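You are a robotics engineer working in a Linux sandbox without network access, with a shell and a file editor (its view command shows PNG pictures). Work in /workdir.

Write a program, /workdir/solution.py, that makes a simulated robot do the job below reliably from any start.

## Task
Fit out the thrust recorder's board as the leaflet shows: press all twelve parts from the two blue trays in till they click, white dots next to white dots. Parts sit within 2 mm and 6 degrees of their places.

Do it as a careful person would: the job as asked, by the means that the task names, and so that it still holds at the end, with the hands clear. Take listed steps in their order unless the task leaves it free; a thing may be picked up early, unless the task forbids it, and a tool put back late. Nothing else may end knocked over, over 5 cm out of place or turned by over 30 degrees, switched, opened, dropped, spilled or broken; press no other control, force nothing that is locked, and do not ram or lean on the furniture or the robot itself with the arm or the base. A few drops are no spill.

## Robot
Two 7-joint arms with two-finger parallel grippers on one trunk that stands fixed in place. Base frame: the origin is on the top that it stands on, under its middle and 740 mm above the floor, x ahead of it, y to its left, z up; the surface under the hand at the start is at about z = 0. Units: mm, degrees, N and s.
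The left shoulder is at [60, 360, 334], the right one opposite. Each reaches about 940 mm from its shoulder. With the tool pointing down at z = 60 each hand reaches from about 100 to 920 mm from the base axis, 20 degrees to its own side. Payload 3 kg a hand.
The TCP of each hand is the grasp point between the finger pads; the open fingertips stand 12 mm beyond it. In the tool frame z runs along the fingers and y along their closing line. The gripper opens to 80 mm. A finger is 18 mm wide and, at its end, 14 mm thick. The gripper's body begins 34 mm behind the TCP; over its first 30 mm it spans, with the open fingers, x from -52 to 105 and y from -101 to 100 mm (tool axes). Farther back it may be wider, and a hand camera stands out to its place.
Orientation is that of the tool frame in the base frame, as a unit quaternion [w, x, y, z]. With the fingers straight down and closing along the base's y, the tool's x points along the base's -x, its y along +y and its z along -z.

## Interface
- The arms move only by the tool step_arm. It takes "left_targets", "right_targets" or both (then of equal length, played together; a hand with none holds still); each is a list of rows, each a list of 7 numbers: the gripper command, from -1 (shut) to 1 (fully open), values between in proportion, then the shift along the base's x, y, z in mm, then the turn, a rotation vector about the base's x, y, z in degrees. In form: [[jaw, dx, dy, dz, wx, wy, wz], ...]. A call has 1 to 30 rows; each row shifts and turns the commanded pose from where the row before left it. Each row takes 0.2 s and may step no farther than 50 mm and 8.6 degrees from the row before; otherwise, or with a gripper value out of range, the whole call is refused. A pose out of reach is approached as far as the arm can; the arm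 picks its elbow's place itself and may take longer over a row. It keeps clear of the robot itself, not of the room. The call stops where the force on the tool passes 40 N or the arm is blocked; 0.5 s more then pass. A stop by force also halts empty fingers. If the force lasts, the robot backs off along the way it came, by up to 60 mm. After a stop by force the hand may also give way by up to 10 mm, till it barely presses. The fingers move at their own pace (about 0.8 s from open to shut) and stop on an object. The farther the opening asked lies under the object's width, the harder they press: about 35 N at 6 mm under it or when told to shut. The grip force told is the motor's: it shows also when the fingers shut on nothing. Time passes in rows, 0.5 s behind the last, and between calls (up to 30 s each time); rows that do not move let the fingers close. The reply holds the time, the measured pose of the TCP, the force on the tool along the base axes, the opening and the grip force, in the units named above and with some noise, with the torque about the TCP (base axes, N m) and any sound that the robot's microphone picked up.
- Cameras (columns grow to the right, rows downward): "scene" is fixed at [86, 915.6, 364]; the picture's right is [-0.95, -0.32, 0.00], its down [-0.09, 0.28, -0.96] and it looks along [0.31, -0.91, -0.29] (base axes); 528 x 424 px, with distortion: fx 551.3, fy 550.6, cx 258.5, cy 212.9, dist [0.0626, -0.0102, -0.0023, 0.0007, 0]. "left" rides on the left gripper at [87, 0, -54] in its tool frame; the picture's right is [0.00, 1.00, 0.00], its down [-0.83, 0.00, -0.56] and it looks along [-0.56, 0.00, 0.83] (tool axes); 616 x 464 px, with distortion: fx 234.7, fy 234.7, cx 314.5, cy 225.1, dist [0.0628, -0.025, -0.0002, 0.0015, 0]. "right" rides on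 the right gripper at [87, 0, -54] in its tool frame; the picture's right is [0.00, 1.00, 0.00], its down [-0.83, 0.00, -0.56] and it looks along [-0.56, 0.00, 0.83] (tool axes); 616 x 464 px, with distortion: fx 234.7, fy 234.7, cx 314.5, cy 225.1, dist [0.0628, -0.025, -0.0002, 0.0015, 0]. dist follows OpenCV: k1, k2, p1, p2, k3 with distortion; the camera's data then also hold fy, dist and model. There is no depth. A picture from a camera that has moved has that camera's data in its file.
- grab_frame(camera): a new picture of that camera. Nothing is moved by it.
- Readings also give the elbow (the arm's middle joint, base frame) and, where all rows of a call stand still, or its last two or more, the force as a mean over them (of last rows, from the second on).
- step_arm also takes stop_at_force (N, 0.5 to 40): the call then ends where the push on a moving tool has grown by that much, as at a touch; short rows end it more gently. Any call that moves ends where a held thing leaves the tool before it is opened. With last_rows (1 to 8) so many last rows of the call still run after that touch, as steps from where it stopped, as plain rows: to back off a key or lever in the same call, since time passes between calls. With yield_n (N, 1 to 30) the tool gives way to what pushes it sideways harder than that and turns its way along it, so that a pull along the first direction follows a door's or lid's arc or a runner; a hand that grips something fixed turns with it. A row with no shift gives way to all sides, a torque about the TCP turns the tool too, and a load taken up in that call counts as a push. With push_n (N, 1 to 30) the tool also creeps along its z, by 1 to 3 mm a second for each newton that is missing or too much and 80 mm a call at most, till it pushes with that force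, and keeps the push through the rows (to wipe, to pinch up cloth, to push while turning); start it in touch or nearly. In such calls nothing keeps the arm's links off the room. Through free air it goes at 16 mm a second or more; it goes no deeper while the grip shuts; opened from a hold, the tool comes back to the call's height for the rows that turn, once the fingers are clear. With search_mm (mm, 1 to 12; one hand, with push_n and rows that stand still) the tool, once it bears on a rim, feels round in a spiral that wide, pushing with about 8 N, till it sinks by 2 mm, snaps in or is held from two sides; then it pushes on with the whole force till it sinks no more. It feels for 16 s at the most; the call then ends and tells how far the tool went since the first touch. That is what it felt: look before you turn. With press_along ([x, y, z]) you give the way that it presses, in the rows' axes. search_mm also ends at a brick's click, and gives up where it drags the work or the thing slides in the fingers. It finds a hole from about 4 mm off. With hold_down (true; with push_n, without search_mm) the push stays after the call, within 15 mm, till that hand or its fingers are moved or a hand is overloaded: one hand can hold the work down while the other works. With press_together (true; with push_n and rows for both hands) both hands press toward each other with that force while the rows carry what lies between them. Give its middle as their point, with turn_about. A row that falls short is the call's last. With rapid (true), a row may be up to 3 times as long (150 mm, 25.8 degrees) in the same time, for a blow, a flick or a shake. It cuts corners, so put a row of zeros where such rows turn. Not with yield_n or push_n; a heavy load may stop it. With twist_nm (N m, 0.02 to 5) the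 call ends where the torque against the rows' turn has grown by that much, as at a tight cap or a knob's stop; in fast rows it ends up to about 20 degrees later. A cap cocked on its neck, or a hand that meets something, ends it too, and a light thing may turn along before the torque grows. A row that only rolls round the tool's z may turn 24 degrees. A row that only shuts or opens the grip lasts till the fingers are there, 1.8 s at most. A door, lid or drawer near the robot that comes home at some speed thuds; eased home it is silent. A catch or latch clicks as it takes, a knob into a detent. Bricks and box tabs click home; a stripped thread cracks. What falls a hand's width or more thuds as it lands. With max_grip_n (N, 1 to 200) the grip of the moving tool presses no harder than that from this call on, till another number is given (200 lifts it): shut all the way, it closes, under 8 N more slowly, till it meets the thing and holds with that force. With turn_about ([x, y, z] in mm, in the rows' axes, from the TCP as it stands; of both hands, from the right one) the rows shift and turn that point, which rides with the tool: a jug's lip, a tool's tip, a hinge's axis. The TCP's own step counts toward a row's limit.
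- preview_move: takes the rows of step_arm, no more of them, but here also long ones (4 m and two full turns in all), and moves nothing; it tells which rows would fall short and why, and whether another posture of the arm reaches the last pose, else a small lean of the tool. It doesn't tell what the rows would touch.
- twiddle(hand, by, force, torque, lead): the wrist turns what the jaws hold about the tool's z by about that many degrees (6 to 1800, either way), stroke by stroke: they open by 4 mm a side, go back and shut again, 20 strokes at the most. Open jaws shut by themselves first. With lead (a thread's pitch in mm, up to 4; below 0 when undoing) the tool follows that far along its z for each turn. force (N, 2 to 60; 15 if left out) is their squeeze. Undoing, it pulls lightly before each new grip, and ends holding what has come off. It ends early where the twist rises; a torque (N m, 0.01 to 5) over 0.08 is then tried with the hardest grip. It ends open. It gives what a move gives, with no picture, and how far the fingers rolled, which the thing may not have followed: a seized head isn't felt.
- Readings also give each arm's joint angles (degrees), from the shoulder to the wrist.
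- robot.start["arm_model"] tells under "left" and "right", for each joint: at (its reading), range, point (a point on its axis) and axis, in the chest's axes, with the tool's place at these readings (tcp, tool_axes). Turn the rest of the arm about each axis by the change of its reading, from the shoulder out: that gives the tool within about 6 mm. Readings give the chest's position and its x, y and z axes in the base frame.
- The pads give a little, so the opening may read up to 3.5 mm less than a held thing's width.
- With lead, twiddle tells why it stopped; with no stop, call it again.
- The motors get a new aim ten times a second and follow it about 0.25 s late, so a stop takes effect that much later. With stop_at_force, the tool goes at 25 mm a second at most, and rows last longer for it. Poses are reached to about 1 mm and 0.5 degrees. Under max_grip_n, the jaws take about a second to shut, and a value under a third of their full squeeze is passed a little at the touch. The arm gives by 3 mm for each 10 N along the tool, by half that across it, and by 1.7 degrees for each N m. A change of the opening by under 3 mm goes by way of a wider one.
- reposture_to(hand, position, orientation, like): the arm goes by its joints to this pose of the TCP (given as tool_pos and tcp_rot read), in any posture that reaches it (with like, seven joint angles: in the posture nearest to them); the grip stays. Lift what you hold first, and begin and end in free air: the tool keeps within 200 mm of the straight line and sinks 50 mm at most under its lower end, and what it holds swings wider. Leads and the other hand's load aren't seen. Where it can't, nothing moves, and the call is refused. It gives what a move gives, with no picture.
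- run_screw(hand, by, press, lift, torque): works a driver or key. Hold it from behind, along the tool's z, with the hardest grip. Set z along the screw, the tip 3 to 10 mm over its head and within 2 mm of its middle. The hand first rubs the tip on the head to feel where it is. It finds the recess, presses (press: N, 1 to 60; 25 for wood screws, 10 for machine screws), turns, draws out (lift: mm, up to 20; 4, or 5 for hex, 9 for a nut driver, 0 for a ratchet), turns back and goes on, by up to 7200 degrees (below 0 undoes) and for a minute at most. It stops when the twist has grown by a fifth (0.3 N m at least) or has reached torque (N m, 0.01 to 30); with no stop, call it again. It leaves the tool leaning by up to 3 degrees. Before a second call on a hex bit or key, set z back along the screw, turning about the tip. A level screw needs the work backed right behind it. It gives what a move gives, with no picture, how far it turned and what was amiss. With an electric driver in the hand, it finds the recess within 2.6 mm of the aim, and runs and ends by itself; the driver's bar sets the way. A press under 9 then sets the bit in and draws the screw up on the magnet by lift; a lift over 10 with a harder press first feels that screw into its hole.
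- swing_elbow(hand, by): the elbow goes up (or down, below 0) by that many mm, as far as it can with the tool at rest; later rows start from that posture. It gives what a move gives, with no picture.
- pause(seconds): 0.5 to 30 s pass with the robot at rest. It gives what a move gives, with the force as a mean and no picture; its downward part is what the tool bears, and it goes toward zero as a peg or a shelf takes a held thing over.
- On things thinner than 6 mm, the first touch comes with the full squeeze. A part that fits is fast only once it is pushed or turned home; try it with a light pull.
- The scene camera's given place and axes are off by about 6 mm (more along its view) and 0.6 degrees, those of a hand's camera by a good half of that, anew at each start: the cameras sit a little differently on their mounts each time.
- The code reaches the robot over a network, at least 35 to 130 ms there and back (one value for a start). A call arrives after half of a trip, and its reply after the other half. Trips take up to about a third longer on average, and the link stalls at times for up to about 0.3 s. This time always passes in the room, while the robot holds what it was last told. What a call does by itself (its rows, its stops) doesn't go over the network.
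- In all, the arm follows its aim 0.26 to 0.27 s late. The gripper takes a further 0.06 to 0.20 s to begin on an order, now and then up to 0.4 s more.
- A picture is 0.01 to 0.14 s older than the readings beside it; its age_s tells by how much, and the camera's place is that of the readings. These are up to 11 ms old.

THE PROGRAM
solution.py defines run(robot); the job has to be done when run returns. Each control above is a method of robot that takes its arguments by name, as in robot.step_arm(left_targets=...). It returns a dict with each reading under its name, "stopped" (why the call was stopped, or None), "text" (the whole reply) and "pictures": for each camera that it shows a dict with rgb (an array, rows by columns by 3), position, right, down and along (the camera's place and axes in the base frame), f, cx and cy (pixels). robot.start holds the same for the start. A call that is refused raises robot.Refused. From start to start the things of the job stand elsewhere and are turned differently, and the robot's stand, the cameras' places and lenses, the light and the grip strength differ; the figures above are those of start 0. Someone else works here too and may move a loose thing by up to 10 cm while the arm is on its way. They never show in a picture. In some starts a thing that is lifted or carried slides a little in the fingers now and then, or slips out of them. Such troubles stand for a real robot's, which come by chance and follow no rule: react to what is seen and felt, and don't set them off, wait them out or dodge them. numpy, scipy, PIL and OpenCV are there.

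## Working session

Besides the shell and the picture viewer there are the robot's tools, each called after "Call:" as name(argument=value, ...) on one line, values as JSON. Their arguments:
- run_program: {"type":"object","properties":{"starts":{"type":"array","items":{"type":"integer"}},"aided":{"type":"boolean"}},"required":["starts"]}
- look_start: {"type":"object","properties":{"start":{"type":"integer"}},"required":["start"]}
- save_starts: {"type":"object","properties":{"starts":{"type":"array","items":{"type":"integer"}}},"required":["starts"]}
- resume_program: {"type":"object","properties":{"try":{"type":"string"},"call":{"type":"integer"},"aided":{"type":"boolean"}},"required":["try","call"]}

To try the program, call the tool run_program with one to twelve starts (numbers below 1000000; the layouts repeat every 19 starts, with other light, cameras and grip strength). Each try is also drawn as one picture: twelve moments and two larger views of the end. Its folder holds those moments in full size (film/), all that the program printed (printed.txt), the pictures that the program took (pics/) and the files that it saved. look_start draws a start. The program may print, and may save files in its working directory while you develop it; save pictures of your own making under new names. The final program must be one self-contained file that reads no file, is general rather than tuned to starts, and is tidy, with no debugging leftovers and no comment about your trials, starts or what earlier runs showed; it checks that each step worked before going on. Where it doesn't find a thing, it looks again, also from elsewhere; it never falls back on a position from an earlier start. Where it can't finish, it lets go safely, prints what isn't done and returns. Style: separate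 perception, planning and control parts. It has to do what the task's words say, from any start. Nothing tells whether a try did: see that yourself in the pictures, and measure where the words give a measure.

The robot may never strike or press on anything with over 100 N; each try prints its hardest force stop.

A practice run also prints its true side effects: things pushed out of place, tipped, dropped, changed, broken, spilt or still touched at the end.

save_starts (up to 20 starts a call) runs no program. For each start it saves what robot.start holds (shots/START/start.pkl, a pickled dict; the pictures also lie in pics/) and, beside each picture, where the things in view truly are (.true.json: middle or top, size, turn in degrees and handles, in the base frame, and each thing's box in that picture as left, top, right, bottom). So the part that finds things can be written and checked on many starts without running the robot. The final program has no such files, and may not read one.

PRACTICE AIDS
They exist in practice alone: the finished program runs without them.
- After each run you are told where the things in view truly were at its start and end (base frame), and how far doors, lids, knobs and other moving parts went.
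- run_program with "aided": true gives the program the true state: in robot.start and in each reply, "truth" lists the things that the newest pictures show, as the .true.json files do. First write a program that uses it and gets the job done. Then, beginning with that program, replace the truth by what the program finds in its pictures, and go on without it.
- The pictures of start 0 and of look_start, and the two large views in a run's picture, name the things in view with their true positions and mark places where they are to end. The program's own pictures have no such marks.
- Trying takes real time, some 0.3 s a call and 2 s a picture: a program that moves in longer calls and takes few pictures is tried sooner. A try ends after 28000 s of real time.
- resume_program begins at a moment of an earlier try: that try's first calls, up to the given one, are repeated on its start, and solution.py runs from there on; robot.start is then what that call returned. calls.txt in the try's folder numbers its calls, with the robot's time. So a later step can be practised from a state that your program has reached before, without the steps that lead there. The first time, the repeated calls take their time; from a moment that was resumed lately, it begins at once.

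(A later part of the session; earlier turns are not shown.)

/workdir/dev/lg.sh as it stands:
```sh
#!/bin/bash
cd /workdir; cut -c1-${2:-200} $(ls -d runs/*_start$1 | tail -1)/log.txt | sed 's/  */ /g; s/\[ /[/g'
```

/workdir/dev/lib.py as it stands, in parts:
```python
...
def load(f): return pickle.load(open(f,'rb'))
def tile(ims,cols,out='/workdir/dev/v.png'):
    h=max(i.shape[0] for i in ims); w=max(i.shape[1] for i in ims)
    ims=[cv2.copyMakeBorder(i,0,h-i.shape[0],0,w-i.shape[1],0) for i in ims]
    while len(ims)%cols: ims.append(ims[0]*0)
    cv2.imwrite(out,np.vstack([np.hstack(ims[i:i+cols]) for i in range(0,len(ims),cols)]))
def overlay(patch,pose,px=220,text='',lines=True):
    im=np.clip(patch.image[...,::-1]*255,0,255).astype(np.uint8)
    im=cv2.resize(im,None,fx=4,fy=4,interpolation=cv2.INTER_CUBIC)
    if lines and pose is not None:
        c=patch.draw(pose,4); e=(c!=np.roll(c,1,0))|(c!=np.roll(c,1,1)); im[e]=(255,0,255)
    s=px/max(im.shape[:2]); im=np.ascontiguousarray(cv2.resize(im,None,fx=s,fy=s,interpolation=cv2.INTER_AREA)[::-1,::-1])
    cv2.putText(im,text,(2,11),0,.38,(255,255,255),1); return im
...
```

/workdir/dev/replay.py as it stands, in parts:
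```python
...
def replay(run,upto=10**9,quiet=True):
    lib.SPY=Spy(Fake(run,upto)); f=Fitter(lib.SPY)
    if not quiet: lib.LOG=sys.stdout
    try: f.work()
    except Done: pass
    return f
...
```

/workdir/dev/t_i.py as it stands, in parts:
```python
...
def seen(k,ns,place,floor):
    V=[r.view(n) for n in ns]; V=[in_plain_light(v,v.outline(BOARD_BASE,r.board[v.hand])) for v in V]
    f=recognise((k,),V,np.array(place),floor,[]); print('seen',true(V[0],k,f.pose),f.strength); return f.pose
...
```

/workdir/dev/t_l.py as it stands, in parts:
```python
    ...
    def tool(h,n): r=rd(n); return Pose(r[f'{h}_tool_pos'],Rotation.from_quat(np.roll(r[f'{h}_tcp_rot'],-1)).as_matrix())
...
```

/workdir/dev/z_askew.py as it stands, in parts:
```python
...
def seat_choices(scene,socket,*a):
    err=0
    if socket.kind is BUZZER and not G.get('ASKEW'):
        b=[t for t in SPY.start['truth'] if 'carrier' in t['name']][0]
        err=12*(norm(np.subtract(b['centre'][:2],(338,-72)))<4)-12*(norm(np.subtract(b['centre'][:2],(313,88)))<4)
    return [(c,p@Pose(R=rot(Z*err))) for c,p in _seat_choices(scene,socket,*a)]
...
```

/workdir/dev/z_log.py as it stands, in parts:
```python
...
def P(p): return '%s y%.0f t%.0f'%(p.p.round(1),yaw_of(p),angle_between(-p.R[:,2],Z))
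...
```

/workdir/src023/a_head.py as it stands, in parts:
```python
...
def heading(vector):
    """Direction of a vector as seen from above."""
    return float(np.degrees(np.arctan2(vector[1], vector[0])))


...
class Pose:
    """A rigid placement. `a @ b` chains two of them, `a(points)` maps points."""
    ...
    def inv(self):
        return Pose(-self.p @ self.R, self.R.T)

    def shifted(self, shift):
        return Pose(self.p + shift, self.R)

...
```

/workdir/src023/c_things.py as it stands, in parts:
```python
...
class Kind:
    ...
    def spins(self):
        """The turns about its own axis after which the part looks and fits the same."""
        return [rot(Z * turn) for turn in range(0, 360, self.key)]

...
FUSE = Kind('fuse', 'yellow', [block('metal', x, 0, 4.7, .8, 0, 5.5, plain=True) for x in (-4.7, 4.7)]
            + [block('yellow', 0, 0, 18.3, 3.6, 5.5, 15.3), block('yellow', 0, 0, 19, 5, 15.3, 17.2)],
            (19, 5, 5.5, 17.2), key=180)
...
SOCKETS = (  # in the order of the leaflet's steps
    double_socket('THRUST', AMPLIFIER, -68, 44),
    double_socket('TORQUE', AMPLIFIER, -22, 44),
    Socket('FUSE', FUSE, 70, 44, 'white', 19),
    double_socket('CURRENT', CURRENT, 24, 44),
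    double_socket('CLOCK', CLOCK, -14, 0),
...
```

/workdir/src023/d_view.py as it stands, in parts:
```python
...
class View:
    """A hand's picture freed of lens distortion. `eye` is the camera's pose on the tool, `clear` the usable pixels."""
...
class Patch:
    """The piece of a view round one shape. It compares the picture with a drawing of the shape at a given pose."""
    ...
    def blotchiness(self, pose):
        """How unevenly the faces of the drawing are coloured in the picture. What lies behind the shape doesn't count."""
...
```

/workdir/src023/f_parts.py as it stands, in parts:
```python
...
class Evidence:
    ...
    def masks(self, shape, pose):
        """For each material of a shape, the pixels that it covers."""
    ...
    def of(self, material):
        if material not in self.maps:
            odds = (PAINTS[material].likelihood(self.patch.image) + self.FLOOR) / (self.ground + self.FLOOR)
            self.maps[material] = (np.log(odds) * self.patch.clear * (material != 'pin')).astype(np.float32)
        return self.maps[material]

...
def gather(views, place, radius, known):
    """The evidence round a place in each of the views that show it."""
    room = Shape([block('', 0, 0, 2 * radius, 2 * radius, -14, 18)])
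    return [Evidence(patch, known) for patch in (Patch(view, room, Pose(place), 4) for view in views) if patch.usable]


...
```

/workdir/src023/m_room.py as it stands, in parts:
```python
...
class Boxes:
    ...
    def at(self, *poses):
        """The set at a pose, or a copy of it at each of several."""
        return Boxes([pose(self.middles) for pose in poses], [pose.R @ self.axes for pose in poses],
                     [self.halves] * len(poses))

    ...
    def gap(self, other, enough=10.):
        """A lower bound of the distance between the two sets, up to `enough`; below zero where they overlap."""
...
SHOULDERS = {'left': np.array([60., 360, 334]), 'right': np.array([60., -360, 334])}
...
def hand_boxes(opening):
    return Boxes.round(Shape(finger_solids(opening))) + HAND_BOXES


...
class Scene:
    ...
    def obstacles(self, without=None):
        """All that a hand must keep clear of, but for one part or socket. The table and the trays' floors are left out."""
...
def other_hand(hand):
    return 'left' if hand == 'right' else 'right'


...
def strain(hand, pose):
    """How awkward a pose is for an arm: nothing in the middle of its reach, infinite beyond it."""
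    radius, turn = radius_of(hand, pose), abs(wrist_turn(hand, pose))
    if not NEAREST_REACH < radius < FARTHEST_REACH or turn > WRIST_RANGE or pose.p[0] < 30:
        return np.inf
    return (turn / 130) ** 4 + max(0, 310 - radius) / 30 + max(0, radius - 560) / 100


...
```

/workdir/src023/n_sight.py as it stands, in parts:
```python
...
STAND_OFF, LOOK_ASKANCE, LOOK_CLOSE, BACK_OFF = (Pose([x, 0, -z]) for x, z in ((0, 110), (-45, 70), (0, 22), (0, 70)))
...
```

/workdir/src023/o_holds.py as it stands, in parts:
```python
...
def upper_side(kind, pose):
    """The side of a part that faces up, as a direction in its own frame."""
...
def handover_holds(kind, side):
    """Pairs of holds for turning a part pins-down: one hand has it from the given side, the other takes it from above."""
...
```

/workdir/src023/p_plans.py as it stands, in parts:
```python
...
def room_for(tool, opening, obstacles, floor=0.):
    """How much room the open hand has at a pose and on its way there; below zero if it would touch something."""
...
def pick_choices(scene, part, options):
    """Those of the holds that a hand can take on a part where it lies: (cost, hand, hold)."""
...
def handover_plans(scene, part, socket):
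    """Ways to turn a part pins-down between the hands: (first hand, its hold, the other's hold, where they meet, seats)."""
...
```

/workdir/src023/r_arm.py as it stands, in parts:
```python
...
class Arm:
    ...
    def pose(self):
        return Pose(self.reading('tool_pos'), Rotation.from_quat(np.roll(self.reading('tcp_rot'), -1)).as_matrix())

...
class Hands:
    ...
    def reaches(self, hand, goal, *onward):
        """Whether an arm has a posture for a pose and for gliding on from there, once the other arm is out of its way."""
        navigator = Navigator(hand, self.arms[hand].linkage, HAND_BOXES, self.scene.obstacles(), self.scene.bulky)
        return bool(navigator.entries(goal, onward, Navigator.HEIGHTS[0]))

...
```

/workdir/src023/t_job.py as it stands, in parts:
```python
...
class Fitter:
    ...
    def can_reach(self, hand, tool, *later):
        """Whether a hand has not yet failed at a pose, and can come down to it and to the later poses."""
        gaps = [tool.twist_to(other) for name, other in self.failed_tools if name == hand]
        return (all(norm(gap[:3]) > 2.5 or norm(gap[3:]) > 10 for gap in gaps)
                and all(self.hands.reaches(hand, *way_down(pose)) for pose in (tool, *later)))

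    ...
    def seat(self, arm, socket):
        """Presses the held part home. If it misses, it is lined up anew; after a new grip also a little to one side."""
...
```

```bash
cd /workdir; dev/lg.sh 124 200 | awk '/===== FUSE/{f=1} f' | grep -v "^ [a-z][a-z][a-z][a-z]\[" | grep -v "1v" | head -70; cat dev/fg_make.log | tail -3
```

```text
 285 ===== FUSE t=422 cpu=123
 297 recognise 2v fuse [217. -193.7 9.6] y-79 up[-1. 0. -0.] low0.1 s3.4 m0.23 TRUE d[1. 0.3 0.6] dyaw -89 tilt 88 
 297 recognise 2v terminal plug [233.9 -229.9 6.1] y-146 up[0. -1. 0.] low0.3 s3.4 m0.22 TRUE d[0.9 0.1 0.1] dyaw 0 tilt 90 
 303 pick left [214.3 -194.2 19.2] y-169 t0 in part [-9.5 0. 11.4] open 13 cost 0.0
 304 refit 3v [0. 0.1 -0.1 -0.1] s1.5 TRUE d[1. 0.4 0.6] dyaw -105 tilt 88 
 307 ease_in short 0.4 off [0. 0.5 -0.4] F [-0.9 -0.7 -0.5] 
 309 grip w 4.3/5.0 F [-1. -1.4 0.2] 
 316 fit_grip [-0. 0.2 -1. -0. -0.1 -0. ] marks [0, 0] TRUE d[1.2 0.6 -1.2] dyaw -129 tilt 87 
 318 stop row 7 (left hand): TOUCH
 320 put_down [251. -106. 11.] 
 320 ===== FUSE t=475 cpu=134
 329 recognise 2v fuse [250.7 -106.8 9.7] y-96 up[-1. -0. 0.] low0.2 s2.7 m0.28 TRUE d[-0.3 0.2 0.7] dyaw 172 tilt 88 
 339 pick right [250.8 -109.6 19.3] y-267 t0 in part [-9.5 0. 11.4] open 13 cost 0.0
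 343 ease_in short 0.1 off [-0.8 0.3 -0.1] F [1. -0.9 -0.2] 
 345 grip w 4.3/5.0 F [-0.7 -0.1 0.2] 
 349 fit_grip [-0. -0.2 -0.3 0. -0. 0.4] marks [0, 0] TRUE d[-0.8 -0.4 -1.3] dyaw -116 tilt 88 
 351 stop row 7 (right hand): TOUCH
 353 put_down [249. -105. 10.] 
 353 ===== FUSE t=521 cpu=141
 359 recognise 2v fuse [249.3 -104.7 8.5] y-92 up[-1. -0. 0.] low-1.0 s3.1 m0.16 TRUE d[0.3 0.3 -0.5] dyaw 176 tilt 88 
 362 pick right [249.4 -107.5 18.9] y-268 t0 in part [-9.5 0. 11.4] open 13 cost 0.0
 363 refit 3v [-0. -0.2 -0.3 0.1] s2.9 TRUE d[0.3 0. 0.1] dyaw 176 tilt 88 
 366 ease_in short -0.0 off [-0.1 0.1 0. ] F [-0.4 0.3 -0.3] 
 368 grip w 4.5/5.0 F [0. -0.2 0.2] 
 372 fit_grip [-0. -0.2 -0.9 0. -0.1 0.4] marks [0, 0] TRUE d[0.1 -0.3 -0. ] dyaw -3 tilt 88 
 374 stop row 8 (right hand): TOUCH
 376 put_down [250. -106. 10.] 
 376 ===== FUSE t=551 cpu=146
 382 recognise 2v fuse [250.4 -105.5 9. ] y172 up[-1. -0. -0.] low-0.5 s2.7 m0.13 TRUE d[-0.6 0.5 -0. ] dyaw 81 tilt 88 
 385 pick right [250.5 -108.3 19.1] y-268 t0 in part [-9.5 0. 11.4] open 13 cost 0.0
 386 refit 3v [0. -0.2 -0.3 0.1] s2.7 TRUE d[-0.6 0.3 0.3] dyaw 129 tilt 88 
 389 ease_in short 0.5 off [-0.7 -0.1 -0.5] F [0. -0.3 -0.6] 
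 391 grip w 4.5/5.0 F [0.7 0.6 -0.4] 
 395 fit_grip [-0. -0. -1.5 0. -0.1 0.2] marks [0, 0] TRUE d[-0. -0. -1.2] dyaw 59 tilt 88 
 397 stop row 8 (right hand): TOUCH
 399 put_down [250. -106. 11.] 
 399 ===== FUSE t=581 cpu=152
 405 recognise 2v fuse [250. -104.9 9.5] y-47 up[-1. 0. 0.] low0.0 s2.7 m0.13 TRUE d[0. 0.1 0.5] dyaw -138 tilt 88 
 408 pick right [250.1 -107.6 19.3] y-269 t0 in part [-9.5 0. 11.4] open 13 cost 0.0
 409 refit 3v [-0. -0.1 -0.2 0.2] s2.7 TRUE d[0. 0. 0.5] dyaw -140 tilt 88 
 411 ease_in short -0.1 off [0.8 -0.1 0.1] F [-0.7 -0.1 -0.3] 
 413 grip w 4.6/5.0 F [-0.3 -0.1 -0.5] 
 417 fit_grip [-0. 0.1 -7.3 -0.1 -0.1 -0. ] marks [0, 0] TRUE d[-0.4 -0.2 -7.7] dyaw 80 tilt 88 
 419 stop row 8 (right hand): TOUCH
 421 put_down [249. -106. 17.] 
 421 ===== FUSE t=610 cpu=159
 427 recognise 2v fuse [249.3 -105.6 8.9] y-6 up[-1. 0. 0.] low-0.6 s2.7 m0.16 TRUE d[0.3 0.4 -0.1] dyaw -98 tilt 88 
 430 pick right [249.4 -108.4 19.1] y-268 t0 in part [-9.5 0. 11.4] open 13 cost 0.0
 431 refit 3v [-0. -0.2 -0.3 0.1] s2.8 TRUE d[0.3 0.2 0.3] dyaw -114 tilt 88 
 434 ease_in short -1.0 off [-0.4 0.5 1. ] F [-0.1 0.6 -1.3] 
 436 grip w 4.4/5.0 F [-0.1 0.4 0.4] 
 440 fit_grip [-0. 0.1 -7. -0. -0. -0.4] marks [0, 0] TRUE d[0. 0.1 -7.1] dyaw 73 tilt 88 
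 442 stop row 7 (right hand): TOUCH
 444 put_down [249. -106. 16.] 
 444 ===== FUSE t=640 cpu=165
 450 recognise 2v fuse [249.8 -105.1 8.8] y-158 up[-1. -0. 0.] low-0.7 s2.7 m0.00 TRUE d[-0.2 0.9 -0.2] dyaw 111 tilt 88 
 456 recognise 3v fuse [249.7 -105.3 8.9] y-117 up[-1. -0. 0.] low-0.6 s1.6 m0.11 TRUE d[-0.3 0.7 -0.1] dyaw 152 tilt 88 
 462 pick right [249.8 -108. 19.1] y-269 t0 in part [-9.5 0. 11.4] open 13 cost 0.0
 463 refit 4v [0.2 -0.1 -0.3 -0.2] s3.0 TRUE d[-0.1 0.7 0.3] dyaw 161 tilt 88 
 466 ease_in short -0.3 off [0.5 -0.6 0.3] F [0.3 0.4 -0.8] 
 468 grip w 4.2/5.0 F [1.1 0.3 3.5] 
 472 fit_grip [-0. 0. -7.6 -0. -0.1 -0. ] marks [0, 0] TRUE d[-0. 0.1 -7.3] dyaw 40 tilt 88 
 474 stop row 8 (right hand): TOUCH
 476 put_down [249. -105. 17.] 
 476 ===== FUSE t=685 cpu=175
 482 recognise 2v fuse [249.2 -104.9 9.1] y-13 up[-1. 0. 0.] low-0.4 s3.0 m0.16 TRUE d[0.2 1.1 0.1] dyaw -105 tilt 88 
 485 pick right [249.3 -107.7 19.1] y-268 t0 in part [-9.5 0. 11.4] open 13 cost 0.0
 486 refit 3v [-0.1 -0.2 -0.3 0.4] s3.1 TRUE d[0.2 0.9 0.4] dyaw -109 tilt 88 
 488 ease_in short -0.2 off [-0.2 -0.7 0.2] F [-1.5 -0.7 -0.1] 
 490 grip w 4.4/5.0 F [0.1 0. 1.3] 
023_start128 295 pick right 671 0
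023_start130 302 pick right 828 0
023_start131 298 pick right 646 12
```

```bash
cd /workdir; for s in 10 29 48 67 86 105; do for d in runs/*_start$s; do [ -f $d/log.txt ] && echo $d && awk '/===== FUSE/{f=1} /===== CURRENT/{f=0} f' $d/log.txt | grep -E "pick|hand_over|press|put_down" | head -6 | cut -c1-150; done; done; cd dev; cat mock.py
```

```text
runs/013_start29
runs/020_start86
 285 pick left [ 224.2 -192.5   19.2] y-170 t0 in part [-9.5  0.   1.3] open 13 cost 0.0
 292 hand_over [400.   0. 140.] [400.  -16.9 156.9] y90 t45
 337 press True h-0.4 [439.4 -77.1  43.6] y-267 t0 6.5/-0 5.4/1 4.9/1 4.5/2 3.4/5 3.2/6 2.6/6 1.5/8 0.2/8 -0.4/8 -0.4/0 side [-1.2  0.1] F [ 1. -2.] 
runs/021_start105
 145 pick left [ 224.3 -192.1   19.1] y-169 t0 in part [-9.5  0.   1.3] open 13 cost 0.0
 151 hand_over [400.   0. 140.] [400.  -16.9 156.9] y90 t45
 197 press True h-0.2 [439.3 -77.1  44.3] y-266 t0 7.2/1 6.3/1 4.9/2 4.0/2 3.6/5 2.6/7 2.2/8 0.5/7 -0.2/7 -0.2/4 side [-0.4 -0.5] F [-2.  3.] 
 222 pick left [ 230.3 -235.1   20.1] y-146 t0 in part [  6.  -13.8  12.5] open 23 cost 5.5
 240 put_down [230. -95.   7.] 
 264 pick right [222.3 -95.1  13.1] y3 t0 in part [ 0.  -6.9  2.5] open 29 cost 0.0
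"""the whole job on a kinematic mock with true perception"""
import lib,time,traceback
from bench import *
np.set_printoptions(precision=0,suppress=True,linewidth=200)
V=os.environ.get('V')
class Mock:
    class Refused(Exception): pass
    def __init__(s,n):
        s.start=load(f'/workdir/shots/{n}/start.pkl'); st=s.start; chest=Pose(st['chest position'],np.transpose(st['chest axes']))
        s.L={h:Linkage(st['arm_model'][h],chest) for h in SHOULDERS}; s.q={h:np.array(st[f'{h}_joint angles']) for h in s.L}; s.w={h:80 for h in s.L}; s.held={h:0 for h in s.L}
        s.t=0; s.count=collections.Counter(); s.world,_=scene_of(n); s.least=99; s.awk=0; s.worst=''
    def reply(s):
        r={'stopped':None,'text':'','t':s.t}
        for h in s.L:
            p=s.L[h].tools(s.q[h])[0]; r.update({f'{h}_tool_pos':p.p,f'{h}_tcp_rot':np.roll(Rotation.from_matrix(p.R).as_quat(),1),f'{h}_joint angles':s.q[h],f'{h}_gripper_width':s.w[h],f'{h}_ft_force':np.zeros(3)})
        return r
    def run(s,k):
        key=[x for x in k if x.endswith('targets')][0]; h=key[:-8]; L=s.L[h]; q=s.q[h]; pose=L.tools(q)[0]; ok=True; Q=[]
        for row in k[key]:
            goal=pose.nudged(np.array(row[1:]))
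            for p in straight(pose,[goal],15,4):
                n,there=L.solve(q,p,3)
                if there[0] and L.play(n)[0]>0: q=n[0]
                else: ok=False
                Q.append(q)
            pose=goal
        return h,np.array(Q),ok,k[key]
    def watch(s,h,Q):
        b=s.L[h].balls(Q); y=s.world.leaflet.p[1]; room=b[...,1].min()-65-(y-750)
        s.least=min(s.least,room); s.awk=max(s.awk,s.L[h].awkwardness(Q[-1:])[0])
    def step_arm(s,**k):
        h,Q,ok,rows=s.run(k); s.q[h]=Q[-1]; s.t+=.2*len(rows)+.5; s.w[h]=max((rows[-1][0]+1)*40,s.held[h]); s.count['step']+=1; s.watch(h,Q); return s.reply()
    def preview_move(s,**k):
        s.count['pv']+=1; ok=s.run(k)[2]; s.count['pvno']+=not ok; return {'text':'every row' if ok else 'short'}
    def reposture_to(s,hand,position,orientation,like):
        s.watch(hand,np.linspace(s.q[hand],like,20)); s.t+=.8+abs(like-s.q[hand]).max()/42; s.q[hand]=np.array(like); s.count['swing']+=1; return s.reply()
class Seen:
    def __init__(s,a): s.hand=a.name; s.camera=a.pose@a.eye
    def unmasked(s): return s
def say(*a): OUT.append(' '.join(map(str,a))); V and print(OUT[-1],flush=True)
def true_part(place,kinds): return min((p for p in M.world.parts if p.kind in kinds),key=lambda p:norm(p.place-place))
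Arm.look=lambda a:(M.count.update(['look']),Seen(a))[1]
Scout.plain=lambda s,v:v; Scout.follow_board=lambda s,v:True; Scout.confirm=lambda *a:None; Scout.check_grip=lambda s,a,*x:Seen(a); Scout.sees_seated=lambda *a:True
def spot(s,v): s.scene.board=M.world.board; return len(v)>0
Scout.spot_board=spot
def leaf(s,o,m):
    s.leaflet=M.world.leaflet; s.standing=Boxes.round(LEAFLET,m).at(s.leaflet@LEAFLET_LEAN)+Boxes.between([LEAFLET_DEPTH+15,-2000,0],[600,2000,2000]).at(s.leaflet)
def all_(s,o):
    w=M.world; s.standing,s.small,s.trays=w.standing,w.small,w.trays; s.note_room(*w.free_span); s.parts=[Part((p.kind,),p.place) for p in w.parts]
    if len(o)<8: say('survey',len(o))
Scene.note_leaflet=leaf; Scene.note_all=all_; lib.Overview=lambda v,b:v
def cal(v,e,b):
    if len(v)<6: say('calib',len(v))
    return e,M.world.board,1
lib.calibrate=cal
def rec(kinds,views,place,*a): p=true_part(place,kinds); return Finding(p.kind,p.pose,4,.3)
lib.buzzer_spin=lambda *a:0; lib.recognise=rec; lib.fit_offered=lambda k,g,v,p:(p,Pose(),999)
_fh=Scout.feel_table_height; Scout.feel_table_height=lambda s,a:0*_fh(s,a)
_grip=Arm.grip
def grip(a,kind,pose,hold):
    M.held[a.name]=hold.width-1; _grip(a,kind,pose,hold)
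    if pose.p[2]<60: M.world.parts.remove(true_part(pose.p,(kind,)))
Arm.grip=grip
_rel=Arm.release
def rel(a,w=0):
    l=a.load; M.held[a.name]=0; _rel(a,w)
    if w==2:
        p=a.pose@l.grip; p=p.shifted(Z*(M.world.floor_at(p.p)-lowest(l.kind,p))); part=Part((l.kind,),p.p); part.identify(l.kind,p,[]); M.world.parts.append(part); say('moved',l.kind.name[:4],a.name[0],'t%.0f'%angle_between(-a.pose.R[:,2],Z))
Arm.release=rel
def press(a,goal,*x): a.follow([goal]); return True,0
Arm.press=press
_drag=Fitter.drag
def drag(s,arm,part,touch,shift):
    _drag(s,arm,part,touch,shift); p=true_part(part.place,part.kinds); p.identify(p.kind,p.pose.shifted(shift*.9),[]); say('drag',p.kind.name[:4],p.place[:2],arm.name[0],'t%.0f'%angle_between(-(part.pose@touch).R[:,2],Z))
Fitter.drag=drag
_tt=Hands.try_travel
def tt(s,a,g,*x,**k):
    r=_tt(s,a,g,*x,**k); M.count['no']+=not r
    if V and not r: print('   no',a.name,g.p,sys._getframe(1).f_code.co_name,sys._getframe(2).f_code.co_name)
    return r
Hands.try_travel=tt
_th=Hands.try_hop
def th(s,a,g,*x,room=0.):
    r=_th(s,a,g,*x,room=room)
    if not r and room:
        nv=s.navigator(a); o=s.arms[other_hand(a.name)]
        say('nohop',a.name,g.p,'q',a.posture,'gap %.1f'%a.body.at(g).gap(nv.obstacles),'through',nv.hand_gets_through(a.pose,[g]),'marg',list(nv.margins(a.posture[None])[0].round(2)),'->',list(nv.margins(a.linkage.solve(a.posture,g,9)[0])[0].round(2)))
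    return r
Hands.try_hop=th
ONLY=os.environ.get('ONLY')
_ca=Arm.check_arrival
def ca(a,p):
    try: _ca(a,p)
    except Setback:
        say('MISS',a.posture,a.pose.twist_to(p),[f.name for f in traceback.extract_stack()[-6:-1]]); raise
Arm.check_arrival=ca
lib.print=say; Fitter.waiting=lambda s:[k for k in SOCKETS if k not in s.scene.seated and s.steps[k.label]<int(os.environ.get('N',5)) and (not ONLY or k.label in ONLY)]
for n in map(int,sys.argv[1:]):
    M=Mock(n); OUT=[]; t=time.process_time()
    try: lib.run(M)
    except Exception: traceback.print_exc()
    print(n,'t%.0f cpu%.0f'%(M.t,time.process_time()-t),' '.join(f'{k}{v}' for k,v in M.count.items()),'wall%.0f awk%.1f'%(M.least,M.awk),'|',' | '.join(f'{k} x{v}' if v>1 else k for k,v in collections.Counter(OUT).items())[:500],flush=True)
```

```bash
cd /workdir/dev; export OMP_NUM_THREADS=1; cat > t_124.py <<'E'
from replay import *
f=replay(124,297)
pickle.dump(0,open('/dev/null','wb'))
sc=f.scene; part=[p for p in sc.parts if p.kind is FUSE and p.pose][0]; socket=SOCKETS[2]
print(sc.leaflet.p,heading(sc.leaflet.R[:,0]),sc.board.p, len(sc.standing.middles))
pairs=dict(handover_holds(part.kind, upper_side(part.kind, part.pose)))
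pc=pick_choices(sc,part,list(pairs)); print(len(pairs),len(pc))
for cost,hand,giver in pc:
    t=pairs[giver]; o=other_hand(hand)
    print(hand,'%.1f'%cost,giver.tool.p,[('%.1f'%c,lib.P(sc.board@s@t.tool)) for c,s in seat_choices(sc,socket,o,t.tool.inv(),t.letting_go)])
for hand,giver,taker,meeting,ends in handover_plans(sc,part,socket)[:24]:
    o=other_hand(hand)
    print(hand,meeting.p,f.can_reach(hand,part.pose@giver.tool),[f.can_reach(o,e) for e in ends],f.hands.reaches(hand, meeting @ giver.tool, meeting @ giver.tool @ BACK_OFF),f.hands.reaches(o, meeting @ taker.tool @ STAND_OFF, meeting @ taker.tool))
for s in FUSE.spins():
  for o in SHOULDERS:
    t=list(pairs.values())[0]; tool=sc.board@socket.seat@Pose(R=s)@t.tool
    print(o,lib.P(tool),strain(o,tool),room_for(tool,t.letting_go,sc.obstacles(socket)),hand_boxes(9).at(tool).gap(sc.bulky,30))
E
time python3 t_124.py
```

```text
[520.75  26.47   0.  ] -2.0 [423.41 -31.1    0.28] 117
6 6
left 0.2 [-9.5   0.    1.35] []
left 0.9 [-9.5   0.    1.35] []
left 1.2 [-9.5   0.    1.35] []
left 1.5 [-9.5   0.    1.35] []
left 1.9 [-9.5   0.    1.35] []
left 2.5 [-9.5   0.    1.35] []
left [469.8 -99.3  44. ] y-268 t0 inf -14.975044737717297 -14.975044737717297
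right [469.8 -99.3  44. ] y-268 t0 0.00015910820716557363 -14.975044737717297 -14.975044737717297
left [469.8 -99.3  44. ] y-88 t0 0.5464996790168347 -14.975044737717297 -14.975044737717297
right [469.8 -99.3  44. ] y-88 t0 inf -14.975044737717297 -14.975044737717297
real	1m34.998s
user	1m34.414s
sys	0m1.152s
```

```bash
cd /workdir; dev/lg.sh 127 210 | grep -v "^ [a-z][a-z][a-z][a-z]\[" | grep -v "1v\|follow_board True" | awk '/===== CLOCK/{f=1} /===== CPU/{f=0} /===== MOTOR/{f=1} f' | head -110
```

```text
 303 ===== CLOCK t=431 cpu=110
 316 recognise 2v clock module [237.2 350.3 6.2] y-59 up[-0. -0. 1.] low-0.0 s5.2 m0.22 TRUE d[0.2 -0.7 0.2] dyaw -1 tilt 0 
 321 pv left 2: the arm would meet the robot's body; short by 27.0 mm and 0.0 degrees; another posture of the arm)
 321 try_travel NO left [243.6 339.9 59. ] y-59 t33 
 328 pick right [243.6 339.8 18.5] y-239 t22 in part [12.4 -0. 18.4] open 30 cost 4.1
 335 ease_in short -0.0 off [0.7 -0.4 -0.3] F [0.9 0.4 -0.2] 
 337 grip w 20.7/22.0 F [-0.1 -0.1 0.3] 
 344 fit_grip [-0.3 0.1 -0.9 -0.3 0.1 -0.6] marks [147, -36] TRUE d[0.8 0.4 -1.8] dyaw 0 tilt 1 
 346 stop row 8 (right hand): TOUCH
 348 put_down [190. 27. 7.] 
 348 ===== CLOCK t=499 cpu=121
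 354 recognise 2v clock module [189.7 29.2 6.4] y-89 up[-0. -0. 1.] low0.1 s4.6 m0.26 TRUE d[-0.3 0.2 0.4] dyaw -0 tilt 0 
 357 pick right [189.7 29.2 17.9] y-269 t0 in part [0. 0. 17.7] open 30 cost 0.0
 358 refit 3v [-0. -0. -0. -0.2] s4.3 TRUE d[-0.4 0.1 0.5] dyaw -1 tilt 0 
 364 ease_in short -1.1 off [0.5 -1.1 1.1] F [-0.8 -0.2 -0.5] 
 366 grip w 20.9/22.0 F [1.1 0.5 0.7] 
 374 fit_grip [-0. 0.2 -0.3 -0. -0.1 0.2] marks [247, 43] TRUE d[-0.5 -0.1 -0.5] dyaw 1 tilt 0 
 388 stop row 3 (right hand): the force on the tool passed its limit at 40 N (the readings are from after the stop)
 388 heard: snap
 390 press True h0.8 [326. -31.5 36.1] y-269 t0 6.5/0 5.8/1 4.5/3 4.0/6 3.4/6 3.1/7 3.1/7 2.3/9 0.8/1 0.8/2 3.6/-2 side [-0.9 0.2] F [1. 1.] 
 667 ===== MOTOR t=960 cpu=214
 683 recognise 2v terminal plug [262.3 220.2 10.3] y66 up[-0. -1. -0.] low4.5 s5.1 m0.26 TRUE d[-0.7 0.2 0.3] dyaw -1 tilt 90 (5s)
 689 pick right [269.1 217.3 17.1] y-204 t0 in part [0. -6.9 2.5] open 29 cost 0.0
 690 refit 3v [0.1 0.1 -0.1 0.1] s4.4 TRUE d[-0.5 0.3 0.1] dyaw -0 tilt 90 
 696 ease_in short -0.2 off [1.6 0.5 0.2] F [-0.2 0.2 -1. ] 
 698 grip w 20.6/21.0 F [-0.4 0.3 -0.6] 
 699 hand_over [400. 0. 140.] [400. 17.7 157.7] y-90 t45
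 705 fit_grip [-0. -0.1 -0.6 -0.1 0.1 -0.5] marks [1472, 0] TRUE d[-0.1 -0.3 -0.1] dyaw 0 tilt 45 
 715 fit_offered [-0.1 -1.3 0.5 -1.3 0.7 0.4] facing 0 dot 504 TRUE d[0.2 -1.1 -0.4] dyaw 1 tilt 45 
 719 ease_in short -1.3 off [0. -0.4 1.3] F [-0.9 -0.3 -0.6] 
 721 grip w 20.4/21.0 F [0.4 0. -0.1] 
 731 fit_grip [0. 0.2 -0.8 0. 0.3 0.4] marks [-178, -864] TRUE d[-1.2 -0.1 0.5] dyaw 0 tilt 2 
 745 heard: snap
 747 press True h-0.1 [326.8 -119.1 42.7] y-179 t0 6.5/1 5.7/2 4.9/2 4.5/3 3.6/3 3.0/5 2.5/7 2.2/9 0.6/8 -0.1/6 -0.1/1 side [-0.9 0.2] F [2. 1.] 
 750 ===== POWER t=1080 cpu=228
 764 recognise 2v terminal plug [207.5 -373.8 7. ] y-177 up[-0. -1. -0.] low1.2 s1.7 m0.34 TRUE d[0.5 0.2 1. ] dyaw 1 tilt 90 (5s)
 774 pick left [208. -376.4 22.7] y-177 t22 in part [-0.4 -16.3 12.5] open 23 cost 6.6
 775 !!! SETBACK in confirm the terminal plug is no longer where it was
 782 make_safe done 
 817 note_all leaflet [470. -60. 0.] trays [[315.0, 194.0], [326.0, -319.0]]
 817 ===== POWER t=1156 cpu=254
 832 recognise 2v None amplifier [207. -374. 8.] 
 839 recognise 2v terminal plug [207.2 -373.7 7. ] y-178 up[-0. -1. 0.] low1.2 s3.5 m0.30 TRUE d[0.2 0.3 1. ] dyaw 0 tilt 90 (4s)
 845 pick left [209.2 -376.2 21.7] y-178 t12 in part [-1.9 -15.4 12.5] open 23 cost 5.0
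 846 refit 3v [-0. 0.1 0.1 -0.1] s0.3 TRUE d[0.2 0.4 0.5] dyaw 0 tilt 90 
 846 !!! SETBACK in confirm the terminal plug is no longer where it was
 852 make_safe done 
 886 note_all leaflet [470. -60. 0.] trays [[315.0, 195.0], [326.0, -320.0]]
 886 ===== POWER t=1257 cpu=284
 902 recognise 2v None amplifier [207. -374. 11.] 
 909 recognise 2v terminal plug [207.4 -373.7 7.1] y-178 up[0. -1. 0.] low1.3 s3.6 m0.30 TRUE d[0.4 0.3 1.1] dyaw 0 tilt 90 
 919 pick right [207.9 -376.3 23. ] y2 t45 in part [-0.4 -16.6 12.5] open 23 cost 9.2
 926 ease_in short 0.3 off [0.3 0. -0.1] F [-0.2 0.5 -0.6] 
 928 grip w 13.6/15.0 F [0.7 0. 0.8] 
 936 fit_grip [-0.4 -0.4 0.4 -0.2 0.1 0.2] marks [3280, 0] TRUE d[-0.8 -0.7 -0.4] dyaw -0 tilt 90 
 938 stop row 7 (right hand): TOUCH
 940 put_down [311. 147. 10.] 
 940 ===== POWER t=1350 cpu=298
 950 recognise 2v terminal plug [311.1 146.8 10. ] y-89 up[-0. -1. 0.] low4.2 s4.0 m0.27 TRUE d[0.1 -0.2 0. ] dyaw -0 tilt 90 
 960 pick left [303.7 146.6 17. ] y1 t0 in part [0. -6.9 2.5] open 29 cost 0.0
 967 ease_in short -0.8 off [0.9 -0.1 0.8] F [0.6 -0.5 -0.1] 
 969 grip w 20.3/21.0 F [-0.3 -0.2 0.4] 
 970 hand_over [400. 0. 140.] [400. -17.7 157.7] y90 t45
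 973 REFUSED reposture_to it found no way there; nothing moved
 978 fit_grip [-0. 0.2 -0. 0.1 0.1 0.1] marks [1559, 0] TRUE d[-0.6 0.4 -0.5] dyaw -0 tilt 45 
 988 fit_offered [-0.1 -0.1 -0.1 0.2 0.4 0.2] facing 0 dot 646 TRUE d[0.4 -0.2 0.6] dyaw -0 tilt 45 
 995 ease_in short -0.2 off [0.5 0.2 0.2] F [0.1 -0.4 -0.6] 
 997 grip w 20.3/21.0 F [-0.1 -0.7 0.2] 
1008 fit_grip [-0. -0. 0.8 0. 0.3 0. ] marks [-159, -952] TRUE d[0. 0.2 0.1] dyaw 1 tilt 1 
1020 heard: snap
1022 press True h0.6 [283.8 -120. 45.2] y-179 t0 6.9/-1 6.9/-0 5.6/2 5.1/4 3.6/7 2.8/9 1.1/7 0.6/7 0.7/-1 side [0.1 -0.2] F [-1. -1.] 
1025 ===== MENU t=1463 cpu=310
1034 recognise 2v knob [391.8 -398.6 11.1] y-4 up[-0. -0. 1.] low3.8 s2.0 m0.92 TRUE d[-0.2 0.4 -0.9] dyaw -107 tilt 0 (5s)
1036 pick right [391.8 -398.6 18.7] y71 t0 in part [0. 0. 14.6] open 25 cost 0.0
1037 refit 3v [0.1 -0.2 -0.4 -0.4] s1.9 TRUE d[-0.1 0.2 -0.9] dyaw -108 tilt 0 
1041 ease_in short -0.3 off [0.1 -0.3 0.3] F [-0.9 -0.1 -0.4] 
1043 grip w 17.3/17.0 F [1.1 -0.1 -0.1] 
1051 fit_grip [0. -0.2 -1.3 0. 0.1 -0.4] marks [0, 0] TRUE d[0.3 -0.4 -0.5] dyaw -108 tilt 0 
1070 heard: snap
1071 press True h-0.5 [282.4 -78.9 39.4] y-240 t0 12.1/0 12.1/-0 11.1/0 10.1/-0 9.1/1 8.8/4 7.6/-0 7.4/0 6.4/1 5.3/0 4.3/-0 3.0/0 1.9/1 1.9/-0 0.4/1 -0.5/2 -0.5/1 side [-0. 0.1] F [5. 2.] 
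1080 REFUSED reposture_to it found no way there; nothing moved
1082 REFUSED reposture_to it found no way there; nothing moved
1088 sees_seated NO (6s)
1118 press False h-1.0 [282.2 -78.8 52.8] y-269 t0 13.7/-1 12.5/0 11.6/-0 10.5/-0 9.4/-0 8.3/-1 7.5/0 7.5/-0 6.4/-0 6.4/0 5.4/-0 4.3/-0 3.6/0 2.7/0 1.6/-0 0.7/0 0.7/-0 -0.5/1 -0.9/3 -0.9/4 -1.0/7 -0.9/1 side [
1119 push_home (False, np.float64(-1.0090002433398624)) 
1119 !!! SETBACK in check_seated the knob has not stayed in its socket
1125 make_safe done 
1157 swing [-0. -2. -0. 133. -0. 84. -0.] off [15. -0. -15. 0. -0. 0. 1.] 
1160 note_all leaflet [470. -61. 0.] trays [[326.0, -319.0], [315.0, 195.0]]
 (9s)
1160 ===== MENU t=1635 cpu=346
1195 note_all leaflet [470. -60. 0.] trays [[326.0, -319.0], [315.0, 194.0]]
 (9s)
1195 !!! SETBACK in find no knob is to be seen
1198 make_safe done 
1231 note_all leaflet [470. -62. 0.] trays [[326.0, -319.0], [315.0, 194.0]]
 (10s)
1231 ===== MENU t=1715 cpu=372
1244 swing [-0. -2. -0. 133. -0. 84. -0.] off [15. -0. -15. 0. -0. -0. 1.] 
1266 note_all leaflet [468. -61. 0.] trays [[326.0, -319.0], [315.0, 195.0]]
 (10s)
1266 !!! SETBACK in find no knob is to be seen
1269 make_safe done 
1304 note_all leaflet [470. -60. 0.] trays [[326.0, -319.0], [315.0, 194.0]]
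1304 ===== MENU t=1803 cpu=398
1338 note_all leaflet [470. -61. 0.] trays [[326.0, -319.0], [315.0, 195.0]]
 (8s)
1338 !!! SETBACK in find no knob is to be seen
1341 make_safe done 
1373 swing [-0. -2. -0. 133. -0. 84. -0.] off [16. -0. -16. 0. -0. -0. 0.] 
```

```bash
cd /workdir/dev; export OMP_NUM_THREADS=1; grep -c . fg_make.log; grep "no " fg_make.log | cut -c1-150; cat > fg_lib.py <<'E'
from lib import *
def cases():
    for f in sorted(glob.glob('/workdir/dev/fg/*.pkl')):
        d=load(f); v=View.__new__(View); v.__dict__.update({k:Pose(*a) if k in('tool','camera') else a for k,a in d['V'].items()}); v.rgb=v.rgb.astype(np.float32)
        R=d['R']; pose=Pose(d['true']+.3*Z-R@FUSE.shape.middle,R)
        yield os.path.basename(f)[:-4],d['ctx'],v,pose
E
cat > fg_1.py <<'E'
from fg_lib import *
out=[]
S=np.arange(-9,9.1,.5)
for name,ctx,v,p in cases():
    up=-v.tool.R[:,2] if ctx!='pick' else Z
    side=p.R.T@up; k=abs(side).argmax(); up=p.R[:,k]*np.sign(side[k])
    for wn,way in (('up',up),('side',np.cross(v.tool.R[:,1],up))):
        patch=Patch(v,FUSE.shape,p,40); clue=gather([v],p(FUSE.shape.middle),FUSE.radius+9,())[0]
        B=[patch.blotchiness(p.shifted(s*way)) for s in S]
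        Yl=[];M=[]
        for s in S:
            m=clue.masks(FUSE.shape,p.shifted(s*way)); Yl.append((clue.of('yellow')[m['yellow']].sum(),m['yellow'].sum())); M.append((clue.of('metal')[m['metal']].sum(),m['metal'].sum()) if 'metal' in m else (0,0))
        out.append((name,ctx,k,wn,np.array(B),np.array(Yl),np.array(M)))
pickle.dump(out,open('fg1.pkl','wb'))
E
time python3 fg_1.py; cat > fg_2.py <<'E'
from lib import *
D=load('fg1.pkl'); S=np.arange(-9,9.1,.5)
sc={'blot':lambda B,Y_,M:B,'ev':lambda B,Y_,M:-(Y_[:,0]+M[:,0])/(Y_[:,1]+M[:,1]),'yel':lambda B,Y_,M:-Y_[:,0]/Y_[:,1],'yelsum':lambda B,Y_,M:-Y_[:,0]/Y_[18,1],
'b+.4ev':lambda B,Y_,M:B-.4*(Y_[:,0]+M[:,0])/(Y_[:,1]+M[:,1]),'b+ev':lambda B,Y_,M:B-(Y_[:,0]+M[:,0])/(Y_[:,1]+M[:,1]),'b+.4yel':lambda B,Y_,M:B-.4*Y_[:,0]/Y_[:,1]}
for n,f in sc.items():
    E=collections.defaultdict(list)
    for name,ctx,k,wn,B,Y_,M in D:
        for off in (0,3,-3):
            c=f(B,Y_,M)+.02*abs(S-off)+1e3*(abs(S-off)>6); E[ctx,int(k),wn].append(S[c.argmin()])
    print(n,' '.join('%s%d%s:%.1f/%.0f'%(k[0][0],k[1],k[2][0],np.sqrt(np.mean(np.square(v))),np.abs(v).max()) for k,v in sorted(E.items())))
print({k:len(v)//3 for k,v in E.items()})
E
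python3 fg_2.py
```

```text
94
no pose 017_start47 223 17.9 {'name': 'yellow fuse', 'centre': [387.0, -45.0, 56.0], 'size': [19.0, 5.0, 17.0], 'yaw': 86.0, 'tilt': 12, 'foot_top_z':
no pose 019_start59 483 4.4 {'name': 'yellow fuse', 'centre': [397.0, -65.0, 55.0], 'size': [19.0, 5.0, 17.0], 'yaw': 89.0, 'tilt': 14, 'foot_top_z': 
blot g0s:1.0/1 g0u:0.5/0 g1s:3.2/9 g1u:7.1/9 p0s:3.4/9 p0u:3.0/6 p1s:3.0/9 p1u:3.8/9 p2s:1.7/6 p2u:1.4/9 t1s:0.4/0 t1u:3.0/9 t2s:0.6/2 t2u:0.5/1
ev g0s:6.4/9 g0u:6.3/9 g1s:2.6/9 g1u:2.9/9 p0s:1.5/2 p0u:1.1/2 p1s:0.6/1 p1u:0.3/0 p2s:0.9/3 p2u:0.8/4 t1s:0.5/1 t1u:0.3/0 t2s:1.0/2 t2u:1.6/4
yel g0s:3.1/4 g0u:6.0/8 g1s:3.8/9 g1u:3.2/9 p0s:1.2/2 p0u:1.0/2 p1s:0.9/2 p1u:0.7/2 p2s:0.8/2 p2u:1.2/4 t1s:0.6/1 t1u:0.3/0 t2s:0.8/2 t2u:1.0/3
yelsum g0s:3.4/4 g0u:6.4/8 g1s:3.7/9 g1u:3.2/9 p0s:1.2/2 p0u:1.0/2 p1s:0.9/2 p1u:0.7/2 p2s:1.0/4 p2u:1.0/3 t1s:0.5/1 t1u:0.3/0 t2s:0.7/2 t2u:0.8/2
b+.4ev g0s:1.0/1 g0u:0.5/0 g1s:2.1/9 g1u:6.1/9 p0s:1.7/2 p0u:1.0/2 p1s:0.6/2 p1u:0.6/1 p2s:1.4/6 p2u:1.0/4 t1s:0.3/0 t1u:0.3/0 t2s:0.5/1 t2u:0.6/2
b+ev g0s:1.0/1 g0u:0.6/1 g1s:1.2/9 g1u:4.9/9 p0s:1.6/2 p0u:1.0/2 p1s:0.5/2 p1u:0.4/1 p2s:1.5/9 p2u:1.2/8 t1s:0.3/0 t1u:0.3/0 t2s:0.7/2 t2u:0.6/2
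b+.4yel g0s:1.0/1 g0u:0.5/0 g1s:2.8/9 g1u:6.4/9 p0s:1.6/2 p0u:0.9/2 p1s:0.7/2 p1u:0.6/1 p2s:1.3/6 p2u:0.9/4 t1s:0.3/0 t1u:0.3/0 t2s:0.6/1 t2u:0.6/2
{('pick', 2, 'up'): 25, ('pick', 2, 'side'): 25, ('giver', 1, 'up'): 26, ('giver', 1, 'side'): 26, ('taker', 2, 'up'): 22, ('taker', 2, 'side'): 22, ('pick', 1, 'up'): 8, ('pick', 1, 'side'): 8, ('giver', 0, 'up'): 2, ('giver', 0, 'side'): 2, ('taker', 1, 'up'): 6, ('taker', 1, 'side'): 6, ('pick', 0, 'up'): 3, ('pick', 0, 'side'): 3}
real	0m28.138s
user	0m27.771s
sys	0m0.218s
```

```bash
cd /workdir/dev; export OMP_NUM_THREADS=1; cat > fg_3.py <<'E'
from fg_lib import *
ims=[]; seen=set()
for name,ctx,v,p in cases():
    side=abs(p.R.T@v.tool.R[:,2]).argmax()
    key=(name.split('_')[1],ctx,side)
    if key in seen or (ctx!='giver' and side==2 and len(seen)%3): seen.add(key); continue
    seen.add(key)
    patch=Patch(v,FUSE.shape,p,22)
    ims.append(overlay(patch,p,200,name[9:]+ctx[0]+str(side),lines=False))
tile(ims,8)
E
python3 fg_3.py
```

```text
(no output)
```

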